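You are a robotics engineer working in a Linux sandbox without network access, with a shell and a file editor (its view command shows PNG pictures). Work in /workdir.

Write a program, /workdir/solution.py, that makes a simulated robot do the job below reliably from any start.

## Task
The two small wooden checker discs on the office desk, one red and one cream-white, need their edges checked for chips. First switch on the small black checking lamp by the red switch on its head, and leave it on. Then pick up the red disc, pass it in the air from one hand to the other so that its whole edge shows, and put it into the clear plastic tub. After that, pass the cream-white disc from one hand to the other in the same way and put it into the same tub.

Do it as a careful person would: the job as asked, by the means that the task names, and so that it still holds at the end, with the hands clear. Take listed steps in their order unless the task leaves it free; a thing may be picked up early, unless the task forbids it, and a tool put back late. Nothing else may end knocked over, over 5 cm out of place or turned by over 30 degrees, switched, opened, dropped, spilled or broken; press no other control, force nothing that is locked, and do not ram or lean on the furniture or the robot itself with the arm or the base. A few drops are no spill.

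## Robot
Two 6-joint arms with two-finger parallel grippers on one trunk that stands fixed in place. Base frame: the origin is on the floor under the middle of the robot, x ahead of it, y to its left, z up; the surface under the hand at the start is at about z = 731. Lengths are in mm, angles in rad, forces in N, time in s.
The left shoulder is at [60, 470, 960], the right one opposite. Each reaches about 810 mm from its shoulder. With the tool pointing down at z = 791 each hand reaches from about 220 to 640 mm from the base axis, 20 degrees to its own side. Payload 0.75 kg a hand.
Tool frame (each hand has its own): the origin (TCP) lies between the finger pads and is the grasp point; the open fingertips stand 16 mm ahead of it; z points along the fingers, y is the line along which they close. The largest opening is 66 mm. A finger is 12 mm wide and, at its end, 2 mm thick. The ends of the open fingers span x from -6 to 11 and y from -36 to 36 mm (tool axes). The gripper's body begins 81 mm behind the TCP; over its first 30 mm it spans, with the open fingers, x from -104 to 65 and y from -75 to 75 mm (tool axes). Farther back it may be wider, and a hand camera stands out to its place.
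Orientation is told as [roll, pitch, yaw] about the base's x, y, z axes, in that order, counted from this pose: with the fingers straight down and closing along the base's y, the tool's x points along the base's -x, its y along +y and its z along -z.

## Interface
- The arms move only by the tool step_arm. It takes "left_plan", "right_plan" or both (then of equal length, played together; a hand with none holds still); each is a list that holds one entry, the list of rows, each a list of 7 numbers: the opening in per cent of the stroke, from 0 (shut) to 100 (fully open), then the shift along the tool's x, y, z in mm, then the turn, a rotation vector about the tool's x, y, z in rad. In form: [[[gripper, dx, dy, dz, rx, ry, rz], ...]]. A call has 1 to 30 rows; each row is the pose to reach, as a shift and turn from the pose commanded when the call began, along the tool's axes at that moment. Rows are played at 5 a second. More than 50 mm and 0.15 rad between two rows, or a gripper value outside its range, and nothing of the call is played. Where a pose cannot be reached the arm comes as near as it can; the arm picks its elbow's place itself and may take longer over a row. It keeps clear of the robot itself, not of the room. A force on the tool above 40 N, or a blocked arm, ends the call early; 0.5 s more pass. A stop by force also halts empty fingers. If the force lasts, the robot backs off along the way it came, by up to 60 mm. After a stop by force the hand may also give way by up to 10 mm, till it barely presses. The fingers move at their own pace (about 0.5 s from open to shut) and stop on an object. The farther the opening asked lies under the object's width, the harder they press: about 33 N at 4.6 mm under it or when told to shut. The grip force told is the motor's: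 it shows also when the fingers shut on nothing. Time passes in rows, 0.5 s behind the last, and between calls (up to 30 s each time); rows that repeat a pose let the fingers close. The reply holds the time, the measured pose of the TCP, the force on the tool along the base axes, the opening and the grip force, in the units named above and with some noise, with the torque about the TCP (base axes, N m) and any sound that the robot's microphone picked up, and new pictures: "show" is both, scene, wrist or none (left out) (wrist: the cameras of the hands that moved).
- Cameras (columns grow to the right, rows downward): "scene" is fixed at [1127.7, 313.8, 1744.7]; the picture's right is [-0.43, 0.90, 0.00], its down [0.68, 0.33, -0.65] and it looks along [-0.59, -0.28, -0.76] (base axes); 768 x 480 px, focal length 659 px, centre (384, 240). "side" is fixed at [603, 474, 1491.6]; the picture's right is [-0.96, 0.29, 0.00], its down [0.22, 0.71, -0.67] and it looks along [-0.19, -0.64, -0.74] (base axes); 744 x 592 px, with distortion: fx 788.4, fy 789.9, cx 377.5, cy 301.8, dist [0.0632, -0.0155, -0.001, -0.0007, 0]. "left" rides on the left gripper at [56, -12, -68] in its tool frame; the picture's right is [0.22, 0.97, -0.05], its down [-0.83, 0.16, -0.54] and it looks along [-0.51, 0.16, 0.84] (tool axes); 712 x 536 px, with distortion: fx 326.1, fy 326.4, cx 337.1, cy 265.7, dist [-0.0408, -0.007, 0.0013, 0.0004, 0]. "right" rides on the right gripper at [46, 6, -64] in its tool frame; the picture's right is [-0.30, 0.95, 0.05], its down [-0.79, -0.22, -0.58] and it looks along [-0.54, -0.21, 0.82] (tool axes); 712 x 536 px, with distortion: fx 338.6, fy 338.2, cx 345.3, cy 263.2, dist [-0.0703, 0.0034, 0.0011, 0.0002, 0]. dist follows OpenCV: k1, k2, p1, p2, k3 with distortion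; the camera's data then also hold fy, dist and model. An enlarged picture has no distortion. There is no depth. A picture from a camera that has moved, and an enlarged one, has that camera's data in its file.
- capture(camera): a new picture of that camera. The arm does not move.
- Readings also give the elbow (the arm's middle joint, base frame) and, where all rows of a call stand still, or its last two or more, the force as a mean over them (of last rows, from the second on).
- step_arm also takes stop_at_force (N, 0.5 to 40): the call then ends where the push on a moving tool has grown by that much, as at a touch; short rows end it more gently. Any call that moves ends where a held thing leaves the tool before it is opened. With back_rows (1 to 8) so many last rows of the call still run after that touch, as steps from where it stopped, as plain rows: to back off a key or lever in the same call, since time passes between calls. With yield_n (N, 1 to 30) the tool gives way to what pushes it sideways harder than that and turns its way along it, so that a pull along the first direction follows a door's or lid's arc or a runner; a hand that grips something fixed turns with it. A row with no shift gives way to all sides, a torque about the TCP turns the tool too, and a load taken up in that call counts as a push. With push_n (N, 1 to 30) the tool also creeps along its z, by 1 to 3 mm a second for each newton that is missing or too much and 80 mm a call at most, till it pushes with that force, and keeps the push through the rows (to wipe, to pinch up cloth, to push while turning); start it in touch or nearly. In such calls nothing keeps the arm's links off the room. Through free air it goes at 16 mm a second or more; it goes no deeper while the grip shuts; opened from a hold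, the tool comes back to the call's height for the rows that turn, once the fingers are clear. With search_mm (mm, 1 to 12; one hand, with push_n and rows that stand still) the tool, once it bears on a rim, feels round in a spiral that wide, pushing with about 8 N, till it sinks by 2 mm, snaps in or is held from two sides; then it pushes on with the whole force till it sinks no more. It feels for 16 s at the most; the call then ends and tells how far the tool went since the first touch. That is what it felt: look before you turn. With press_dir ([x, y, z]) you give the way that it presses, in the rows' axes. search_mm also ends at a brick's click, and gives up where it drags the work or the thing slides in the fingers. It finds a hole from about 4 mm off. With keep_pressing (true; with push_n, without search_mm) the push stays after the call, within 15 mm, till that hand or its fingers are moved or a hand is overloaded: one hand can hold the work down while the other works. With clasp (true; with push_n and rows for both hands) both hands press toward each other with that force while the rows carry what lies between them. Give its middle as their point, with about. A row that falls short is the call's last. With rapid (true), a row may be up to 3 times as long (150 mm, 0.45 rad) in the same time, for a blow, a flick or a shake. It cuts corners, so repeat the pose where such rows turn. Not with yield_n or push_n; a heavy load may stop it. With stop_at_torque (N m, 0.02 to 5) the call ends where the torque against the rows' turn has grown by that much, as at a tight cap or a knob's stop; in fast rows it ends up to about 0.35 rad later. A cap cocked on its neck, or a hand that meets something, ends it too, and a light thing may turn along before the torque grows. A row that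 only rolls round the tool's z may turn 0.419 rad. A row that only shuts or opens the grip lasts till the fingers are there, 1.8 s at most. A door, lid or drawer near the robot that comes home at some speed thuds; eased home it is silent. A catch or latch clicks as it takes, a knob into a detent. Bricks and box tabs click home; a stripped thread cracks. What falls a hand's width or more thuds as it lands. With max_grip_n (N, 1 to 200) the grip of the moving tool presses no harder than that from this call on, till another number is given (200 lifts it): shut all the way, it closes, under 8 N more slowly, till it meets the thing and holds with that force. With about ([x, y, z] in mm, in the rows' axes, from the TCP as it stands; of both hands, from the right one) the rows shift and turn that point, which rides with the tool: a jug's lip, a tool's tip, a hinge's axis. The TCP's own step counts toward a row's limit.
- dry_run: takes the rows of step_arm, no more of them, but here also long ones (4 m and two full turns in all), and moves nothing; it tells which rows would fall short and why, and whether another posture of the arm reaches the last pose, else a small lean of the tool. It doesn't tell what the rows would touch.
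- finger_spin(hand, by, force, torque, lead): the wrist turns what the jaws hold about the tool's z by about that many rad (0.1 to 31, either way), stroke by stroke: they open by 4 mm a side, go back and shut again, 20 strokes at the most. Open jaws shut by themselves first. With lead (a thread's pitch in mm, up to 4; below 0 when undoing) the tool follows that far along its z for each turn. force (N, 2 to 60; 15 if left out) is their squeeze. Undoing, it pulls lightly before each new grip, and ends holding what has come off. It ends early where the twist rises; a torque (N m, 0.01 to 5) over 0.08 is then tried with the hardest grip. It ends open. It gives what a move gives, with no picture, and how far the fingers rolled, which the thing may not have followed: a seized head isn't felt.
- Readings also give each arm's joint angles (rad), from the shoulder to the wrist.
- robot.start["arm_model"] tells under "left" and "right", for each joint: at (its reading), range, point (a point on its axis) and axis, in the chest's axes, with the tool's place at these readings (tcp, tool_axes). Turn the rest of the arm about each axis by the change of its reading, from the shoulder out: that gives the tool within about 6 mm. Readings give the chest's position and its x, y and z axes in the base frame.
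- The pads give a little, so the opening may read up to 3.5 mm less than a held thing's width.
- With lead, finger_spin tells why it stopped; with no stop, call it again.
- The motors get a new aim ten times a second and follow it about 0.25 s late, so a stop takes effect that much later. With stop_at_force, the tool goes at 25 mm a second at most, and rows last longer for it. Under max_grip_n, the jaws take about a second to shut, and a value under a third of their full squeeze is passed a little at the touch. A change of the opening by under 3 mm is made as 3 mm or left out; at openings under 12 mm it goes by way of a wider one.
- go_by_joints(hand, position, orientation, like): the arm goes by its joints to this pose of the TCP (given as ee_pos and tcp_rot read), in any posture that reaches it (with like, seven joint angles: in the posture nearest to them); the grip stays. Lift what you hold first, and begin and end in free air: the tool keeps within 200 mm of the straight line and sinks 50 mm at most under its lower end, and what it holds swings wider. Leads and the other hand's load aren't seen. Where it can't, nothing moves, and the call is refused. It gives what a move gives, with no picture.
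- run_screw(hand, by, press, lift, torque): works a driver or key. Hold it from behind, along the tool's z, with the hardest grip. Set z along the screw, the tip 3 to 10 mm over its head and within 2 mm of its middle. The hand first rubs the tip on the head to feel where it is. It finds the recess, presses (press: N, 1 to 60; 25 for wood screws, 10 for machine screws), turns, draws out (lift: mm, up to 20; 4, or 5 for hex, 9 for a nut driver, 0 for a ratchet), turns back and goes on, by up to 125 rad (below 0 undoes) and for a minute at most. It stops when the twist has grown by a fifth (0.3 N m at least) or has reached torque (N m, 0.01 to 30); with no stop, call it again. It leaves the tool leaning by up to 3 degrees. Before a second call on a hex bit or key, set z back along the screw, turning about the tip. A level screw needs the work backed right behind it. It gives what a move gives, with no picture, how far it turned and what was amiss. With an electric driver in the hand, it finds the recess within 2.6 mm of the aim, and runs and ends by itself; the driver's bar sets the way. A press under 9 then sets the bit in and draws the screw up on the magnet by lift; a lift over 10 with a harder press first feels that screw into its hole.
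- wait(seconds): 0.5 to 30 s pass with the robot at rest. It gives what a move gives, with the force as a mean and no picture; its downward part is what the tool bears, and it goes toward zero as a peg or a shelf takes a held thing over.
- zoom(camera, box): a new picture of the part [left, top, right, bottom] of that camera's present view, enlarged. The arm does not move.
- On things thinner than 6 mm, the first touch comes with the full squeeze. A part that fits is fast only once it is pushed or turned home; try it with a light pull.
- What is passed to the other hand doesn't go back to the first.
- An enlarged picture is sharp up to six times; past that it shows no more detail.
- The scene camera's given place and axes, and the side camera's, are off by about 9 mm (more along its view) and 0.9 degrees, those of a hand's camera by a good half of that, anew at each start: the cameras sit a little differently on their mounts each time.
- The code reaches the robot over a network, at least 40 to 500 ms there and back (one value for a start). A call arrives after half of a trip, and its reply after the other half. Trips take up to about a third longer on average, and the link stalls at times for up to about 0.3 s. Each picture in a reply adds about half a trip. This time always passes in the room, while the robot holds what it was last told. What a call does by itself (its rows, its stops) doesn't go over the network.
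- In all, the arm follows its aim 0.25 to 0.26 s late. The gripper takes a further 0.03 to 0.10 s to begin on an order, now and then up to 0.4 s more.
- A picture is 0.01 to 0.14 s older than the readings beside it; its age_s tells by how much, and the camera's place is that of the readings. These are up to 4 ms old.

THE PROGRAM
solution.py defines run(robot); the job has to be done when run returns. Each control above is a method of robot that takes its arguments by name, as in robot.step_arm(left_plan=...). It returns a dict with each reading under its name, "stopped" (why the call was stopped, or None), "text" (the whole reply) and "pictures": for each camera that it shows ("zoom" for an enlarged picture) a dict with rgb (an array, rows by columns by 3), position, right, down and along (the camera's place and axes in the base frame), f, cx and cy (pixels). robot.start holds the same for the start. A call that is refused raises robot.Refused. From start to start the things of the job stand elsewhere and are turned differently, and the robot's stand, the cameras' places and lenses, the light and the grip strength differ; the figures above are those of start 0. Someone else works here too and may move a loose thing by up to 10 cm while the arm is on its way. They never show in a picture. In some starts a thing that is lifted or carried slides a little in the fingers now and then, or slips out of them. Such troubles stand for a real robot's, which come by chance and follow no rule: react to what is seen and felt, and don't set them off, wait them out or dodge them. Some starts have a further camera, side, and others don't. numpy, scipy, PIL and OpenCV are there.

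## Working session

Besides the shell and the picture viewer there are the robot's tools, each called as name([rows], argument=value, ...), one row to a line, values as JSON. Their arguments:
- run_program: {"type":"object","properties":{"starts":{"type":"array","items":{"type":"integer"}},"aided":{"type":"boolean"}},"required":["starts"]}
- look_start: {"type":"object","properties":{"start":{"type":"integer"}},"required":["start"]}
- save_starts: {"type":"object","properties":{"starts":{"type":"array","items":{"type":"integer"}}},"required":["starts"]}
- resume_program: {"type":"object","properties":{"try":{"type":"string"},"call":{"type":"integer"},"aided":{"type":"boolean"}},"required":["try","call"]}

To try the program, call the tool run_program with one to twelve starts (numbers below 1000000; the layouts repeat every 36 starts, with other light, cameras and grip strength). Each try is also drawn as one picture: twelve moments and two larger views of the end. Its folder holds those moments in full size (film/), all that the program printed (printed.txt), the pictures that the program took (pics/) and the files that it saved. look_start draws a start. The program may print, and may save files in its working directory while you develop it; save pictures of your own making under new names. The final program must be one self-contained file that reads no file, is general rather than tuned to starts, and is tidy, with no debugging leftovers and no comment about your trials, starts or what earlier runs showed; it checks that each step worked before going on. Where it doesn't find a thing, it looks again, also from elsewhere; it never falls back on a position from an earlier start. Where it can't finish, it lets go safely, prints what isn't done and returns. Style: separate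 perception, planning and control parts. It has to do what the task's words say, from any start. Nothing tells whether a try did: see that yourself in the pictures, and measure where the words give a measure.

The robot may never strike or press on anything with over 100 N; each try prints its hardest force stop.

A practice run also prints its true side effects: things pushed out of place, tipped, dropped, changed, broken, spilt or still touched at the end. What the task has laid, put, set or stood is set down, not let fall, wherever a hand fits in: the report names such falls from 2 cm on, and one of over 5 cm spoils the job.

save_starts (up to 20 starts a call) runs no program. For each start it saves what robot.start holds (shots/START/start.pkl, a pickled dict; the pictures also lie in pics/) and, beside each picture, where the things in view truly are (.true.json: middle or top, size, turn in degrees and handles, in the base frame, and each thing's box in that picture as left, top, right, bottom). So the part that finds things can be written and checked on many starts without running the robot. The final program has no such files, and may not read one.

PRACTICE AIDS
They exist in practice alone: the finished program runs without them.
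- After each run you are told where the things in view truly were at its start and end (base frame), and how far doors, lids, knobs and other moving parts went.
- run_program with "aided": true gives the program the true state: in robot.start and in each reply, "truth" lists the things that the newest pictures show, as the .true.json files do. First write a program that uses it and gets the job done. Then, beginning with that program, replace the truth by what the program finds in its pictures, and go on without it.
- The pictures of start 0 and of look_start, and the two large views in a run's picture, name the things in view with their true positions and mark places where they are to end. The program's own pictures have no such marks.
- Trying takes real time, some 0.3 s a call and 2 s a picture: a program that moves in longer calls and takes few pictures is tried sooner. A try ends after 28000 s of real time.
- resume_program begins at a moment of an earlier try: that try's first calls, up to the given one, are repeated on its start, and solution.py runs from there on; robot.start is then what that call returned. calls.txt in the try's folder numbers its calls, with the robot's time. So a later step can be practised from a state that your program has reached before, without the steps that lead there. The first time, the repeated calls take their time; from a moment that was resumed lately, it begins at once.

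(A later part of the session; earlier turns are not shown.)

run_program(starts=[878803,445328,566938,958475,913152,769261,178219,693272,437781,909564,205189,329033])

```text
start 878803: the program ran to its end; ended at 279 s after 114 calls; force stops 0; side effects: none; picture: runs/034_start878803/film.png
truly, at the start (base frame, mm): bill lamp switch middle [622.0, -51.0, 876.0], turned to -25.0 degrees (shut -25.0, open 25.0); checker middle [508.0, -240.0, 735.0], turned -127.0 degrees; clear deli tub middle [699.0, 264.0, 763.0], turned -140.0 degrees; checker middle [572.0, -87.0, 735.0], turned 168.0 degrees
truly, at the end (base frame, mm): bill lamp switch middle [622.0, -51.0, 888.0], turned to 25.0 degrees (shut -25.0, open 25.0); checker middle [680.0, 267.0, 750.0], turned -18.0 degrees; clear deli tub middle [699.0, 264.0, 763.0], turned -140.0 degrees; checker middle [715.0, 254.0, 750.0], turned -11.0 degrees; spare knob middle [662.0, -528.0, 973.0], turned -157.0 degrees; top right spares cabinet drawer middle [624.0, -626.0, 978.0], slid to 0.0 (shut 0.0, open 125.0); rubber foot middle [610.0, -612.0, 896.0], turned -102.0 degrees
truly, parts that move: bill lamp switch turns from -25 (shut) to 25 (open) degrees: -25 at the start, -25 to 25 on the way, 25 at the end; top office desk drawer slides from 0 (shut) to 525 (open) mm: 0 at the start, 0 to 0 on the way, 0 at the end; second second spares cabinet drawer slides from 0 (shut) to 125 (open) mm: 0 at the start, 0 to 0 on the way, 0 at the end; top second spares cabinet drawer slides from 0 (shut) to 125 (open) mm: 0 at the start, 0 to 0 on the way, 0 at the end; top left spares cabinet drawer slides from 0 (shut) to 125 (open) mm: 0 at the start, 0 to 0 on the way, 0 at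 the end; second left spares cabinet drawer slides from 0 (shut) to 125 (open) mm: 0 at the start, 0 to 0 on the way, 0 at the end; top third spares cabinet drawer slides from 0 (shut) to 125 (open) mm: 0 at the start, 0 to 0 on the way, 0 at the end; second third spares cabinet drawer slides from 0 (shut) to 125 (open) mm: 0 at the start, 0 to 0 on the way, 0 at the end
The lamp is on and both discs are in the tub.

start 445328: the program ran to its end; ended at 376 s after 148 calls; force stops 0; side effects: none; picture: runs/034_start445328/film.png
truly, at the start (base frame, mm): bill lamp switch middle [497.0, 371.0, 874.0], turned to -25.0 degrees (shut -25.0, open 25.0); checker middle [375.0, -14.0, 733.0], turned -144.0 degrees; clear deli tub middle [377.0, 535.0, 762.0], turned -21.0 degrees; checker middle [481.0, 293.0, 733.0], turned -21.0 degrees; desk phone nine key middle [518.0, 650.0, 772.0], slid to -0.0 (shut 0.0, open 2.0)
truly, at the end (base frame, mm): bill lamp switch middle [497.0, 371.0, 886.0], turned to 25.0 degrees (shut -25.0, open 25.0); checker middle [402.0, 536.0, 747.0], turned -177.0 degrees; clear deli tub middle [377.0, 535.0, 762.0], turned -21.0 degrees; checker middle [367.0, 558.0, 747.0], turned 112.0 degrees
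truly, parts that move: bill lamp switch turns from -25 (shut) to 25 (open) degrees: -25 at the start, -25 to 25 on the way, 25 at the end; desk phone nine key slides from 0 (shut) to 2 (open) mm: -0 at the start, -0 to -0 on the way, -0 at the end; top office desk drawer slides from 0 (shut) to 525 (open) mm: 0 at the start, 0 to 0 on the way, 0 at the end; top right spares cabinet drawer slides from 0 (shut) to 125 (open) mm: 0 at the start, 0 to 0 on the way, 0 at the end; top left spares cabinet drawer slides from 0 (shut) to 125 (open) mm: 0 at the start, 0 to 0 on the way, 0 at the end; desk phone zero key slides from 0 (shut) to 2 (open) mm: -0 at the start, -0 to -0 on the way, -0 at the end; third left spares cabinet drawer slides from 0 (shut) to 125 (open) mm: 0 at the start, 0 to 0 on the way, 0 at the end; second left spares cabinet drawer slides from 0 (shut) to 125 (open) mm: 0 at the start, 0 to 0 on the way, 0 at the end
The lamp is on and both discs are in the tub.

start 566938: the program ran to its end; ended at 278 s after 121 calls; force stops 0; side effects: none; picture: runs/034_start566938/film.png
truly, at the start (base frame, mm): bill lamp switch middle [589.0, -62.0, 873.0], turned to -25.0 degrees (shut -25.0, open 25.0); checker middle [437.0, -260.0, 731.0], turned 50.0 degrees; clear deli tub middle [626.0, 159.0, 761.0], turned 23.0 degrees; checker middle [467.0, -164.0, 731.0], turned -100.0 degrees; top third spares cabinet drawer middle [637.0, -569.0, 974.0], slid to 0.0 (shut 0.0, open 125.0)
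truly, at the end (base frame, mm): bill lamp switch middle [589.0, -62.0, 884.0], turned to 25.0 degrees (shut -25.0, open 25.0); checker middle [631.0, 141.0, 748.0], turned -119.0 degrees; clear deli tub middle [626.0, 159.0, 761.0], turned 23.0 degrees; checker middle [629.0, 176.0, 748.0], turned 153.0 degrees; top right spares cabinet drawer middle [568.0, -636.0, 974.0], slid to 0.0 (shut 0.0, open 125.0); rubber foot middle [554.0, -622.0, 892.0], turned -105.0 degrees; top third spares cabinet drawer middle [637.0, -569.0, 974.0], slid to 0.0 (shut 0.0, open 125.0); second right spares cabinet drawer middle [568.0, -636.0, 901.0], slid to 0.0 (shut 0.0, open 125.0); second third spares cabinet drawer middle [637.0, -569.0, 901.0], slid to 0.0 (shut 0.0, open 125.0); rubber foot middle [585.0, -653.0, 892.0], turned -167.0 degrees; third right spares cabinet drawer middle [568.0, -636.0, 828.0], slid to 0.0 (shut 0.0, open 125.0)
truly, parts that move: bill lamp switch turns from -25 (shut) to 25 (open) degrees: -25 at the start, -25 to 25 on the way, 25 at the end; top third spares cabinet drawer slides from 0 (shut) to 125 (open) mm: 0 at the start, 0 to 0 on the way, 0 at the end; top office desk drawer slides from 0 (shut) to 525 (open) mm: 0 at the start, 0 to 0 on the way, 0 at the end; second second spares cabinet drawer slides from 0 (shut) to 125 (open) mm: 0 at the start, 0 to 0 on the way, 0 at the end; top second spares cabinet drawer slides from 0 (shut) to 125 (open) mm: 0 at the start, 0 to 0 on the way, 0 at the end; second third spares cabinet drawer slides from 0 (shut) to 125 (open) mm: 0 at the start, 0 to 0 on the way, 0 at the end; third second spares cabinet drawer slides from 0 (shut) to 125 (open) mm: 0 at the start, 0 to 0 on the way, 0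 at the end; third third spares cabinet drawer slides from 0 (shut) to 125 (open) mm: 0 at the start, 0 to 0 on the way, 0 at the end
The lamp is on and both discs are in the tub.

start 958475: the program ran to its end; ended at 301 s after 118 calls; force stops 0; side effects: none; picture: runs/034_start958475/film.png
truly, at the start (base frame, mm): bill lamp switch middle [593.0, -34.0, 877.0], turned to -25.0 degrees (shut -25.0, open 25.0); checker middle [388.0, -67.0, 736.0], turned -126.0 degrees; clear deli tub middle [674.0, 274.0, 764.0], turned -127.0 degrees; checker middle [526.0, -177.0, 736.0], turned -113.0 degrees
truly, at the end (base frame, mm): bill lamp switch middle [593.0, -34.0, 889.0], turned to 25.0 degrees (shut -25.0, open 25.0); checker middle [655.0, 282.0, 752.0], turned -18.0 degrees; clear deli tub middle [675.0, 274.0, 764.0], turned -127.0 degrees; checker middle [674.0, 255.0, 739.0], turned -155.0 degrees; spare knob middle [658.0, -507.0, 974.0], turned -154.0 degrees; top right spares cabinet drawer middle [626.0, -608.0, 979.0], slid to 0.0 (shut 0.0, open 125.0); rubber foot middle [611.0, -595.0, 897.0], turned -99.0 degrees; second right spares cabinet drawer middle [626.0, -608.0, 906.0], slid to 0.0 (shut 0.0, open 125.0); top third spares cabinet drawer middle [689.0, -534.0, 979.0], slid to 0.0 (shut 0.0, open 125.0)
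truly, parts that move: bill lamp switch turns from -25 (shut) to 25 (open) degrees: -25 at the start, -25 to 25 on the way, 25 at the end; top office desk drawer slides from 0 (shut) to 525 (open) mm: 0 at the start, 0 to 0 on the way, 0 at the end; top second spares cabinet drawer slides from 0 (shut) to 125 (open) mm: 0 at the start, 0 to 0 on the way, 0 at the end; top left spares cabinet drawer slides from 0 (shut) to 125 (open) mm: 0 at the start, 0 to 0 on the way, 0 at the end; second second spares cabinet drawer slides from 0 (shut) to 125 (open) mm: 0 at the start, 0 to 0 on the way, 0 at the end; second left spares cabinet drawer slides from 0 (shut) to 125 (open) mm: 0 at the start, 0 to 0 on the way, 0 at the end; top third spares cabinet drawer slides from 0 (shut) to 125 (open) mm: 0 at the start, 0 to 0 on the way, 0 at the end; second third spares cabinet drawer slides from 0 (shut) to 125 (open) mm: 0 at the start, 0 to 0 on the way, 0 at the end
The lamp is on and both discs are in the tub.

start 913152: the program ran to its end; ended at 320 s after 128 calls; force stops 2, the hardest at 40 N; side effects: none; picture: runs/034_start913152/film.png
truly, at the start (base frame, mm): bill lamp switch middle [622.0, -62.0, 878.0], turned to -25.0 degrees (shut -25.0, open 25.0); checker middle [402.0, -52.0, 737.0], turned 143.0 degrees; clear deli tub middle [640.0, 168.0, 767.0], turned -158.0 degrees; checker middle [408.0, -180.0, 737.0], turned 34.0 degrees; spare knob middle [623.0, -550.0, 975.0], turned -142.0 degrees
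truly, at the end (base frame, mm): bill lamp switch middle [622.0, -62.0, 890.0], turned to 25.0 degrees (shut -25.0, open 25.0); checker middle [656.0, 193.0, 751.0], turned 83.0 degrees; clear deli tub middle [636.0, 173.0, 767.0], turned -158.0 degrees; checker middle [614.0, 188.0, 751.0], turned 152.0 degrees; spare knob middle [623.0, -550.0, 975.0], turned -142.0 degrees; top right spares cabinet drawer middle [593.0, -636.0, 980.0], slid to 0.0 (shut 0.0, open 125.0); rubber foot middle [579.0, -622.0, 898.0], turned -106.0 degrees; second right spares cabinet drawer middle [593.0, -636.0, 907.0], slid to 0.0 (shut 0.0, open 125.0); top third spares cabinet drawer middle [663.0, -570.0, 980.0], slid to 0.0 (shut 0.0, open 125.0); spare knob middle [665.0, -572.0, 975.0], turned -104.0 degrees
truly, parts that move: bill lamp switch turns from -25 (shut) to 25 (open) degrees: -25 at the start, -25 to 25 on the way, 25 at the end; top office desk drawer slides from 0 (shut) to 525 (open) mm: 0 at the start, 0 to 0 on the way, 0 at the end; top second spares cabinet drawer slides from 0 (shut) to 125 (open) mm: 0 at the start, 0 to 0 on the way, 0 at the end; second second spares cabinet drawer slides from 0 (shut) to 125 (open) mm: 0 at the start, 0 to 0 on the way, 0 at the end; top left spares cabinet drawer slides from 0 (shut) to 125 (open) mm: 0 at the start, 0 to 0 on the way, 0 at the end; top third spares cabinet drawer slides from 0 (shut) to 125 (open) mm: 0 at the start, 0 to 0 on the way, 0 at the end; second left spares cabinet drawer slides from 0 (shut) to 125 (open) mm: 0 at the start, 0 to 0 on the way, 0 at the end; second third spares cabinet drawer slides from 0 (shut) to 125 (open) mm: 0 at the start, 0 to 0 on the way, 0 at the end
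The lamp is on and both discs are in the tub.

start 769261: the program ran to its end; ended at 299 s after 130 calls; force stops 0; side effects: none; picture: runs/034_start769261/film.png
truly, at the start (base frame, mm): bill lamp switch middle [621.0, -71.0, 885.0], turned to -25.0 degrees (shut -25.0, open 25.0); checker middle [298.0, -127.0, 744.0], turned -86.0 degrees; clear deli tub middle [673.0, 173.0, 773.0], turned -132.0 degrees; checker middle [562.0, -206.0, 744.0], turned -44.0 degrees; spare knob middle [624.0, -562.0, 982.0], turned -159.0 degrees; top office desk drawer middle [421.0, -318.0, 609.0], slid to 0.0 (shut 0.0, open 525.0)
truly, at the end (base frame, mm): bill lamp switch middle [621.0, -71.0, 897.0], turned to 25.0 degrees (shut -25.0, open 25.0); checker middle [674.0, 175.0, 758.0], turned -27.0 degrees; clear deli tub middle [673.0, 177.0, 773.0], turned -132.0 degrees; checker middle [672.0, 148.0, 759.0], turned 164.0 degrees; spare knob middle [624.0, -562.0, 982.0], turned -159.0 degrees; top right spares cabinet drawer middle [589.0, -645.0, 987.0], slid to 0.0 (shut 0.0, open 125.0); rubber foot middle [576.0, -630.0, 905.0], turned -106.0 degrees; second right spares cabinet drawer middle [589.0, -645.0, 914.0], slid to 0.0 (shut 0.0, open 125.0); top third spares cabinet drawer middle [660.0, -579.0, 987.0], slid to 0.0 (shut 0.0, open 125.0)
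truly, parts that move: bill lamp switch turns from -25 (shut) to 25 (open) degrees: -25 at the start, -25 to 25 on the way, 25 at the end; top office desk drawer slides from 0 (shut) to 525 (open) mm: 0 at the start, 0 to 0 on the way, 0 at the end; top second spares cabinet drawer slides from 0 (shut) to 125 (open) mm: 0 at the start, 0 to 0 on the way, 0 at the end; second second spares cabinet drawer slides from 0 (shut) to 125 (open) mm: 0 at the start, 0 to 0 on the way, 0 at the end; top third spares cabinet drawer slides from 0 (shut) to 125 (open) mm: 0 at the start, 0 to 0 on the way, 0 at the end; top left spares cabinet drawer slides from 0 (shut) to 125 (open) mm: 0 at the start, 0 to 0 on the way, 0 at the end; second third spares cabinet drawer slides from 0 (shut) to 125 (open) mm: 0 at the start, 0 to 0 on the way, 0 at the end; second left spares cabinet drawer slides from 0 (shut) to 125 (open) mm: 0 at the start, 0 to 0 on the way, 0 at the end
The lamp is on and both discs are in the tub.

start 178219: the program ran to its end; ended at 301 s after 126 calls; force stops 0; side effects: none; picture: runs/034_start178219/film.png
truly, at the start (base frame, mm): bill lamp switch middle [510.0, 332.0, 878.0], turned to -25.0 degrees (shut -25.0, open 25.0); checker middle [393.0, 39.0, 736.0], turned -106.0 degrees; clear deli tub middle [390.0, 698.0, 765.0], turned 92.0 degrees; checker middle [341.0, 145.0, 736.0], turned -91.0 degrees; desk phone zero key middle [590.0, 600.0, 770.0], slid to -0.0 (shut 0.0, open 2.0); handset middle [545.0, 693.0, 798.0], turned -44.0 degrees; desk phone nine key middle [618.0, 600.0, 776.0], slid to -0.0 (shut 0.0, open 2.0)
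truly, at the end (base frame, mm): bill lamp switch middle [510.0, 332.0, 890.0], turned to 25.0 degrees (shut -25.0, open 25.0); checker middle [395.0, 698.0, 752.0], turned -101.0 degrees; clear deli tub middle [390.0, 698.0, 765.0], turned 92.0 degrees; checker middle [420.0, 694.0, 751.0], turned 81.0 degrees
truly, parts that move: bill lamp switch turns from -25 (shut) to 25 (open) degrees: -25 at the start, -25 to 25 on the way, 25 at the end; desk phone zero key slides from 0 (shut) to 2 (open) mm: -0 at the start, -0 to -0 on the way, -0 at the end; desk phone nine key slides from 0 (shut) to 2 (open) mm: -0 at the start, -0 to -0 on the way, -0 at the end; top office desk drawer slides from 0 (shut) to 525 (open) mm: 0 at the start, 0 to 0 on the way, 0 at the end; top right spares cabinet drawer slides from 0 (shut) to 125 (open) mm: 0 at the start, 0 to 0 on the way, 0 at the end; second right spares cabinet drawer slides from 0 (shut) to 125 (open) mm: 0 at the start, 0 to 0 on the way, 0 at the end; third left spares cabinet drawer slides from 0 (shut) to 125 (open) mm: 0 at the start, 0 to 0 on the way, 0 at the end; second left spares cabinet drawer slides from 0 (shut) to 125 (open) mm: 0 at the start, 0 to 0 on the way, 0 at the end
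The lamp is on and both discs are in the tub.

start 693272: the program ran to its end; ended at 291 s after 125 calls; force stops 0; side effects: none; picture: runs/034_start693272/film.png
truly, at the start (base frame, mm): bill lamp switch middle [602.0, -102.0, 882.0], turned to -25.0 degrees (shut -25.0, open 25.0); checker middle [314.0, -110.0, 740.0], turned -123.0 degrees; clear deli tub middle [613.0, 96.0, 768.0], turned 76.0 degrees; checker middle [525.0, -194.0, 740.0], turned -49.0 degrees
truly, at the end (base frame, mm): bill lamp switch middle [602.0, -102.0, 893.0], turned to 25.0 degrees (shut -25.0, open 25.0); checker middle [609.0, 93.0, 755.0], turned -34.0 degrees; clear deli tub middle [613.0, 96.0, 768.0], turned 76.0 degrees; checker middle [633.0, 107.0, 755.0], turned 159.0 degrees; spare knob middle [609.0, -580.0, 978.0], turned -161.0 degrees; rubber foot middle [552.0, -661.0, 901.0], turned -106.0 degrees; top right spares cabinet drawer middle [565.0, -676.0, 983.0], slid to 0.0 (shut 0.0, open 125.0); top third spares cabinet drawer middle [637.0, -610.0, 983.0], slid to 0.0 (shut 0.0, open 125.0); second right spares cabinet drawer middle [565.0, -676.0, 910.0], slid to 0.0 (shut 0.0, open 125.0)
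truly, parts that move: bill lamp switch turns from -25 (shut) to 25 (open) degrees: -25 at the start, -25 to 25 on the way, 25 at the end; top office desk drawer slides from 0 (shut) to 525 (open) mm: 0 at the start, 0 to 0 on the way, 0 at the end; top second spares cabinet drawer slides from 0 (shut) to 125 (open) mm: 0 at the start, 0 to 0 on the way, 0 at the end; top left spares cabinet drawer slides from 0 (shut) to 125 (open) mm: 0 at the start, 0 to 0 on the way, 0 at the end; second second spares cabinet drawer slides from 0 (shut) to 125 (open) mm: 0 at the start, 0 to 0 on the way, 0 at the end; second left spares cabinet drawer slides from 0 (shut) to 125 (open) mm: 0 at the start, 0 to 0 on the way, 0 at the end; top third spares cabinet drawer slides from 0 (shut) to 125 (open) mm: 0 at the start, 0 to 0 on the way, 0 at the end; top right spares cabinet drawer slides from 0 (shut) to 125 (open) mm: 0 at the start, 0 to 0 on the way, 0 at the end
The lamp is on and both discs are in the tub.

start 437781: the program ran to its end; ended at 328 s after 139 calls; force stops 0; side effects: none; picture: runs/034_start437781/film.png
truly, at the start (base frame, mm): bill lamp switch middle [452.0, 381.0, 878.0], turned to -25.0 degrees (shut -25.0, open 25.0); checker middle [344.0, 36.0, 737.0], turned -159.0 degrees; clear deli tub middle [297.0, 588.0, 767.0], turned 95.0 degrees; checker middle [522.0, 280.0, 737.0], turned 70.0 degrees; desk phone nine key middle [452.0, 656.0, 776.0], slid to -0.0 (shut 0.0, open 2.0); desk phone zero key middle [434.0, 677.0, 770.0], slid to -0.0 (shut 0.0, open 2.0); top office desk drawer middle [514.0, 69.0, 601.0], slid to 0.0 (shut 0.0, open 525.0)
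truly, at the end (base frame, mm): bill lamp switch middle [452.0, 381.0, 890.0], turned to 25.0 degrees (shut -25.0, open 25.0); checker middle [317.0, 603.0, 753.0], turned -144.0 degrees; clear deli tub middle [297.0, 588.0, 767.0], turned 95.0 degrees; checker middle [306.0, 564.0, 753.0], turned -54.0 degrees; desk phone nine key middle [452.0, 656.0, 776.0], slid to -0.0 (shut 0.0, open 2.0); desk phone zero key middle [434.0, 677.0, 770.0], slid to -0.0 (shut 0.0, open 2.0)
truly, parts that move: bill lamp switch turns from -25 (shut) to 25 (open) degrees: -25 at the start, -25 to 25 on the way, 25 at the end; desk phone nine key slides from 0 (shut) to 2 (open) mm: -0 at the start, -0 to -0 on the way, -0 at the end; desk phone zero key slides from 0 (shut) to 2 (open) mm: -0 at the start, -0 to -0 on the way, -0 at the end; top office desk drawer slides from 0 (shut) to 525 (open) mm: 0 at the start, 0 to 0 on the way, 0 at the end; top right spares cabinet drawer slides from 0 (shut) to 125 (open) mm: 0 at the start, 0 to 0 on the way, 0 at the end; second right spares cabinet drawer slides from 0 (shut) to 125 (open) mm: 0 at the start, 0 to 0 on the way, 0 at the end; top left spares cabinet drawer slides from 0 (shut) to 125 (open) mm: 0 at the start, 0 to 0 on the way, 0 at the end; top second spares cabinet drawer slides from 0 (shut) to 125 (open) mm: 0 at the start, 0 to 0 on the way, 0 at the end
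The lamp is on and both discs are in the tub.

start 909564: the program ran to its end; ended at 277 s after 125 calls; force stops 0; side effects: none; picture: runs/034_start909564/film.png
truly, at the start (base frame, mm): bill lamp switch middle [531.0, -115.0, 873.0], turned to -25.0 degrees (shut -25.0, open 25.0); checker middle [278.0, -332.0, 732.0], turned 27.0 degrees; clear deli tub middle [717.0, 244.0, 761.0], turned -156.0 degrees; checker middle [475.0, -153.0, 732.0], turned 179.0 degrees; top office desk drawer middle [334.0, -364.0, 596.0], slid to 0.0 (shut 0.0, open 525.0); top left spares cabinet drawer middle [716.0, -488.0, 975.0], slid to 0.0 (shut 0.0, open 125.0); top second spares cabinet drawer middle [646.0, -555.0, 975.0], slid to 0.0 (shut 0.0, open 125.0); second left spares cabinet drawer middle [716.0, -488.0, 902.0], slid to 0.0 (shut 0.0, open 125.0); second second spares cabinet drawer middle [646.0, -555.0, 902.0], slid to 0.0 (shut 0.0, open 125.0); fountain nozzle middle [691.0, -444.0, 753.0], turned 176.0 degrees; third left spares cabinet drawer middle [716.0, -488.0, 829.0], slid to 0.0 (shut 0.0, open 125.0)
truly, at the end (base frame, mm): bill lamp switch middle [531.0, -115.0, 885.0], turned to 25.0 degrees (shut -25.0, open 25.0); checker middle [696.0, 247.0, 747.0], turned -28.0 degrees; clear deli tub middle [719.0, 244.0, 761.0], turned -156.0 degrees; checker middle [735.0, 251.0, 736.0], turned 53.0 degrees; spare knob middle [548.0, -593.0, 969.0], turned -160.0 degrees; top third spares cabinet drawer middle [576.0, -622.0, 975.0], slid to 0.0 (shut 0.0, open 125.0); top right spares cabinet drawer middle [506.0, -689.0, 975.0], slid to 0.0 (shut 0.0, open 125.0); spare knob middle [577.0, -624.0, 969.0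], turned -104.0 degrees; rubber foot middle [492.0, -675.0, 892.0], turned -105.0 degrees; second third spares cabinet drawer middle [576.0, -622.0, 902.0], slid to 0.0 (shut 0.0, open 125.0); top second spares cabinet drawer middle [646.0, -555.0, 975.0], slid to 0.0 (shut 0.0, open 125.0); second right spares cabinet drawer middle [506.0, -689.0, 902.0], slid to 0.0 (shut 0.0, open 125.0); second second spares cabinet drawer middle [646.0, -555.0, 902.0], slid to 0.0 (shut 0.0, open 125.0); star nozzle middle [618.0, -525.0, 819.0], turned -83.0 degrees; tap washer middle [562.0, -608.0, 813.0], turned 150.0 degrees; spare knob middle [606.0, -654.0, 969.0], turned 173.0 degrees
truly, parts that move: bill lamp switch turns from -25 (shut) to 25 (open) degrees: -25 at the start, -25 to 25 on the way, 25 at the end; top office desk drawer slides from 0 (shut) to 525 (open) mm: 0 at the start, 0 to 0 on the way, 0 at the end; top left spares cabinet drawer slides from 0 (shut) to 125 (open) mm: 0 at the start, 0 to 0 on the way, 0 at the end; top second spares cabinet drawer slides from 0 (shut) to 125 (open) mm: 0 at the start, 0 to 0 on the way, 0 at the end; second left spares cabinet drawer slides from 0 (shut) to 125 (open) mm: 0 at the start, 0 to 0 on the way, 0 at the end; second second spares cabinet drawer slides from 0 (shut) to 125 (open) mm: 0 at the start, 0 to 0 on the way, 0 at the end; third left spares cabinet drawer slides from 0 (shut) to 125 (open) mm: 0 at the start, 0 to 0 on the way, 0 at the end; third second spares cabinet drawer slides from 0 (shut) to 125 (open) mm: 0 at the start, 0 to 0 on the way, 0 at the end
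The lamp is on and both discs are in the tub.

start 205189: the program ran to its end; ended at 358 s after 144 calls; force stops 0; side effects: none; picture: runs/034_start205189/film.png
truly, at the start (base frame, mm): bill lamp switch middle [505.0, 385.0, 870.0], turned to -25.0 degrees (shut -25.0, open 25.0); checker middle [392.0, 76.0, 729.0], turned 74.0 degrees; clear deli tub middle [372.0, 694.0, 757.0], turned -66.0 degrees; checker middle [410.0, 317.0, 729.0], turned -127.0 degrees; desk phone zero key middle [549.0, 678.0, 763.0], slid to -0.0 (shut 0.0, open 2.0); desk phone nine key middle [576.0, 670.0, 768.0], slid to -0.0 (shut 0.0, open 2.0); handset middle [532.0, 780.0, 790.0], turned -61.0 degrees; top office desk drawer middle [539.0, 69.0, 594.0], slid to 0.0 (shut 0.0, open 525.0); desk phone middle [569.0, 729.0, 768.0], turned -60.0 degrees
truly, at the end (base frame, mm): bill lamp switch middle [505.0, 385.0, 882.0], turned to 25.0 degrees (shut -25.0, open 25.0); checker middle [379.0, 713.0, 745.0], turned 71.0 degrees; clear deli tub middle [372.0, 694.0, 757.0], turned -66.0 degrees; checker middle [370.0, 686.0, 745.0], turned 163.0 degrees
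truly, parts that move: bill lamp switch turns from -25 (shut) to 25 (open) degrees: -25 at the start, -25 to 25 on the way, 25 at the end; desk phone zero key slides from 0 (shut) to 2 (open) mm: -0 at the start, -0 to -0 on the way, -0 at the end; desk phone nine key slides from 0 (shut) to 2 (open) mm: -0 at the start, -0 to -0 on the way, -0 at the end; top office desk drawer slides from 0 (shut) to 525 (open) mm: 0 at the start, 0 to 0 on the way, 0 at the end; third left spares cabinet drawer slides from 0 (shut) to 125 (open) mm: 0 at the start, 0 to 0 on the way, 0 at the end; second left spares cabinet drawer slides from 0 (shut) to 125 (open) mm: 0 at the start, 0 to 0 on the way, 0 at the end; top left spares cabinet drawer slides from 0 (shut) to 125 (open) mm: 0 at the start, 0 to 0 on the way, 0 at the end; middle office desk drawer slides from 0 (shut) to 525 (open) mm: 0 at the start, 0 to 0 on the way, 0 at the end
The lamp is on and both discs are in the tub.

start 329033: the program ran to its end; ended at 284 s after 124 calls; force stops 1, the hardest at 40 N; side effects: none; picture: runs/034_start329033/film.png
truly, at the start (base frame, mm): bill lamp switch middle [562.0, -137.0, 877.0], turned to -25.0 degrees (shut -25.0, open 25.0); checker middle [398.0, -177.0, 736.0], turned -176.0 degrees; clear deli tub middle [609.0, 78.0, 765.0], turned 61.0 degrees; checker middle [492.0, -48.0, 736.0], turned -60.0 degrees; top right spares cabinet drawer middle [513.0, -710.0, 979.0], slid to 0.0 (shut 0.0, open 125.0); second right spares cabinet drawer middle [513.0, -710.0, 906.0], slid to 0.0 (shut 0.0, open 125.0); fire extinguisher middle [243.0, -970.0, 1311.0], turned -139.0 degrees; top third spares cabinet drawer middle [586.0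, -646.0, 979.0], slid to 0.0 (shut 0.0, open 125.0); third right spares cabinet drawer middle [513.0, -710.0, 833.0], slid to 0.0 (shut 0.0, open 125.0); second third spares cabinet drawer middle [586.0, -646.0, 906.0], slid to 0.0 (shut 0.0, open 125.0); bottom right spares cabinet drawer middle [513.0, -710.0, 760.0], slid to 0.0 (shut 0.0, open 125.0); third third spares cabinet drawer middle [586.0, -646.0, 833.0], slid to 0.0 (shut 0.0, open 125.0); top second spares cabinet drawer middle [659.0, -582.0, 979.0], slid to 0.0 (shut 0.0, open 125.0); second second spares cabinet drawer middle [659.0, -582.0, 906.0], slid to 0.0 (shut 0.0, open 125.0); bottom third spares cabinet drawer middle [586.0, -646.0, 760.0], slid to 0.0 (shut 0.0, open 125.0)
truly, at the end (base frame, mm): bill lamp switch middle [562.0, -137.0, 889.0], turned to 25.0 degrees (shut -25.0, open 25.0); checker middle [588.0, 94.0, 750.0], turned -29.0 degrees; clear deli tub middle [602.0, 83.0, 765.0], turned 61.0 degrees; checker middle [618.0, 76.0, 750.0], turned -57.0 degrees; spare knob middle [559.0, -615.0, 974.0], turned -162.0 degrees; top third spares cabinet drawer middle [586.0, -646.0, 979.0], slid to 0.0 (shut 0.0, open 125.0); top right spares cabinet drawer middle [513.0, -710.0, 979.0], slid to 0.0 (shut 0.0, open 125.0); spare knob middle [588.0, -648.0, 974.0], turned -106.0 degrees; second third spares cabinet drawer middle [586.0, -646.0, 906.0], slid to 0.0 (shut 0.0, open 125.0); second right spares cabinet drawer middle [513.0, -710.0, 906.0], slid to 0.0 (shut 0.0, open 125.0); top second spares cabinet drawer middle [659.0, -582.0, 979.0], slid to 0.0 (shut 0.0, open 125.0)
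truly, parts that move: bill lamp switch turns from -25 (shut) to 25 (open) degrees: -25 at the start, -25 to 25 on the way, 25 at the end; top right spares cabinet drawer slides from 0 (shut) to 125 (open) mm: 0 at the start, 0 to 0 on the way, 0 at the end; second right spares cabinet drawer slides from 0 (shut) to 125 (open) mm: 0 at the start, 0 to 0 on the way, 0 at the end; top third spares cabinet drawer slides from 0 (shut) to 125 (open) mm: 0 at the start, 0 to 0 on the way, 0 at the end; third right spares cabinet drawer slides from 0 (shut) to 125 (open) mm: 0 at the start, 0 to 0 on the way, 0 at the end; second third spares cabinet drawer slides from 0 (shut) to 125 (open) mm: 0 at the start, 0 to 0 on the way, 0 at the end; bottom right spares cabinet drawer slides from 0 (shut) to 125 (open) mm: 0 at the start, 0 to 0 on the way, 0 at the end; third third spares cabinet drawer slides from 0 (shut) to 125 (open) mm: 0 at the start, 0 to 0 on the way, 0 at the end
The lamp is on and both discs are in the tub.
```

```bash
cd /workdir && cmp solution.py /tmp/final_a.py && echo same && wc -l solution.py && ls runs | tail -20 && ls runs/034_start329033
```

```text
same
2083 solution.py
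033_start100800
033_start104401
033_start108002
033_start111603
033_start115204
033_start118806
033_start57605
033_start97205
034_start178219
034_start205189
034_start329033
034_start437781
034_start445328
034_start566938
034_start693272
034_start769261
034_start878803
034_start909564
034_start913152
034_start958475
calls.txt
film
film.png
pics
printed.txt
solution.py
```

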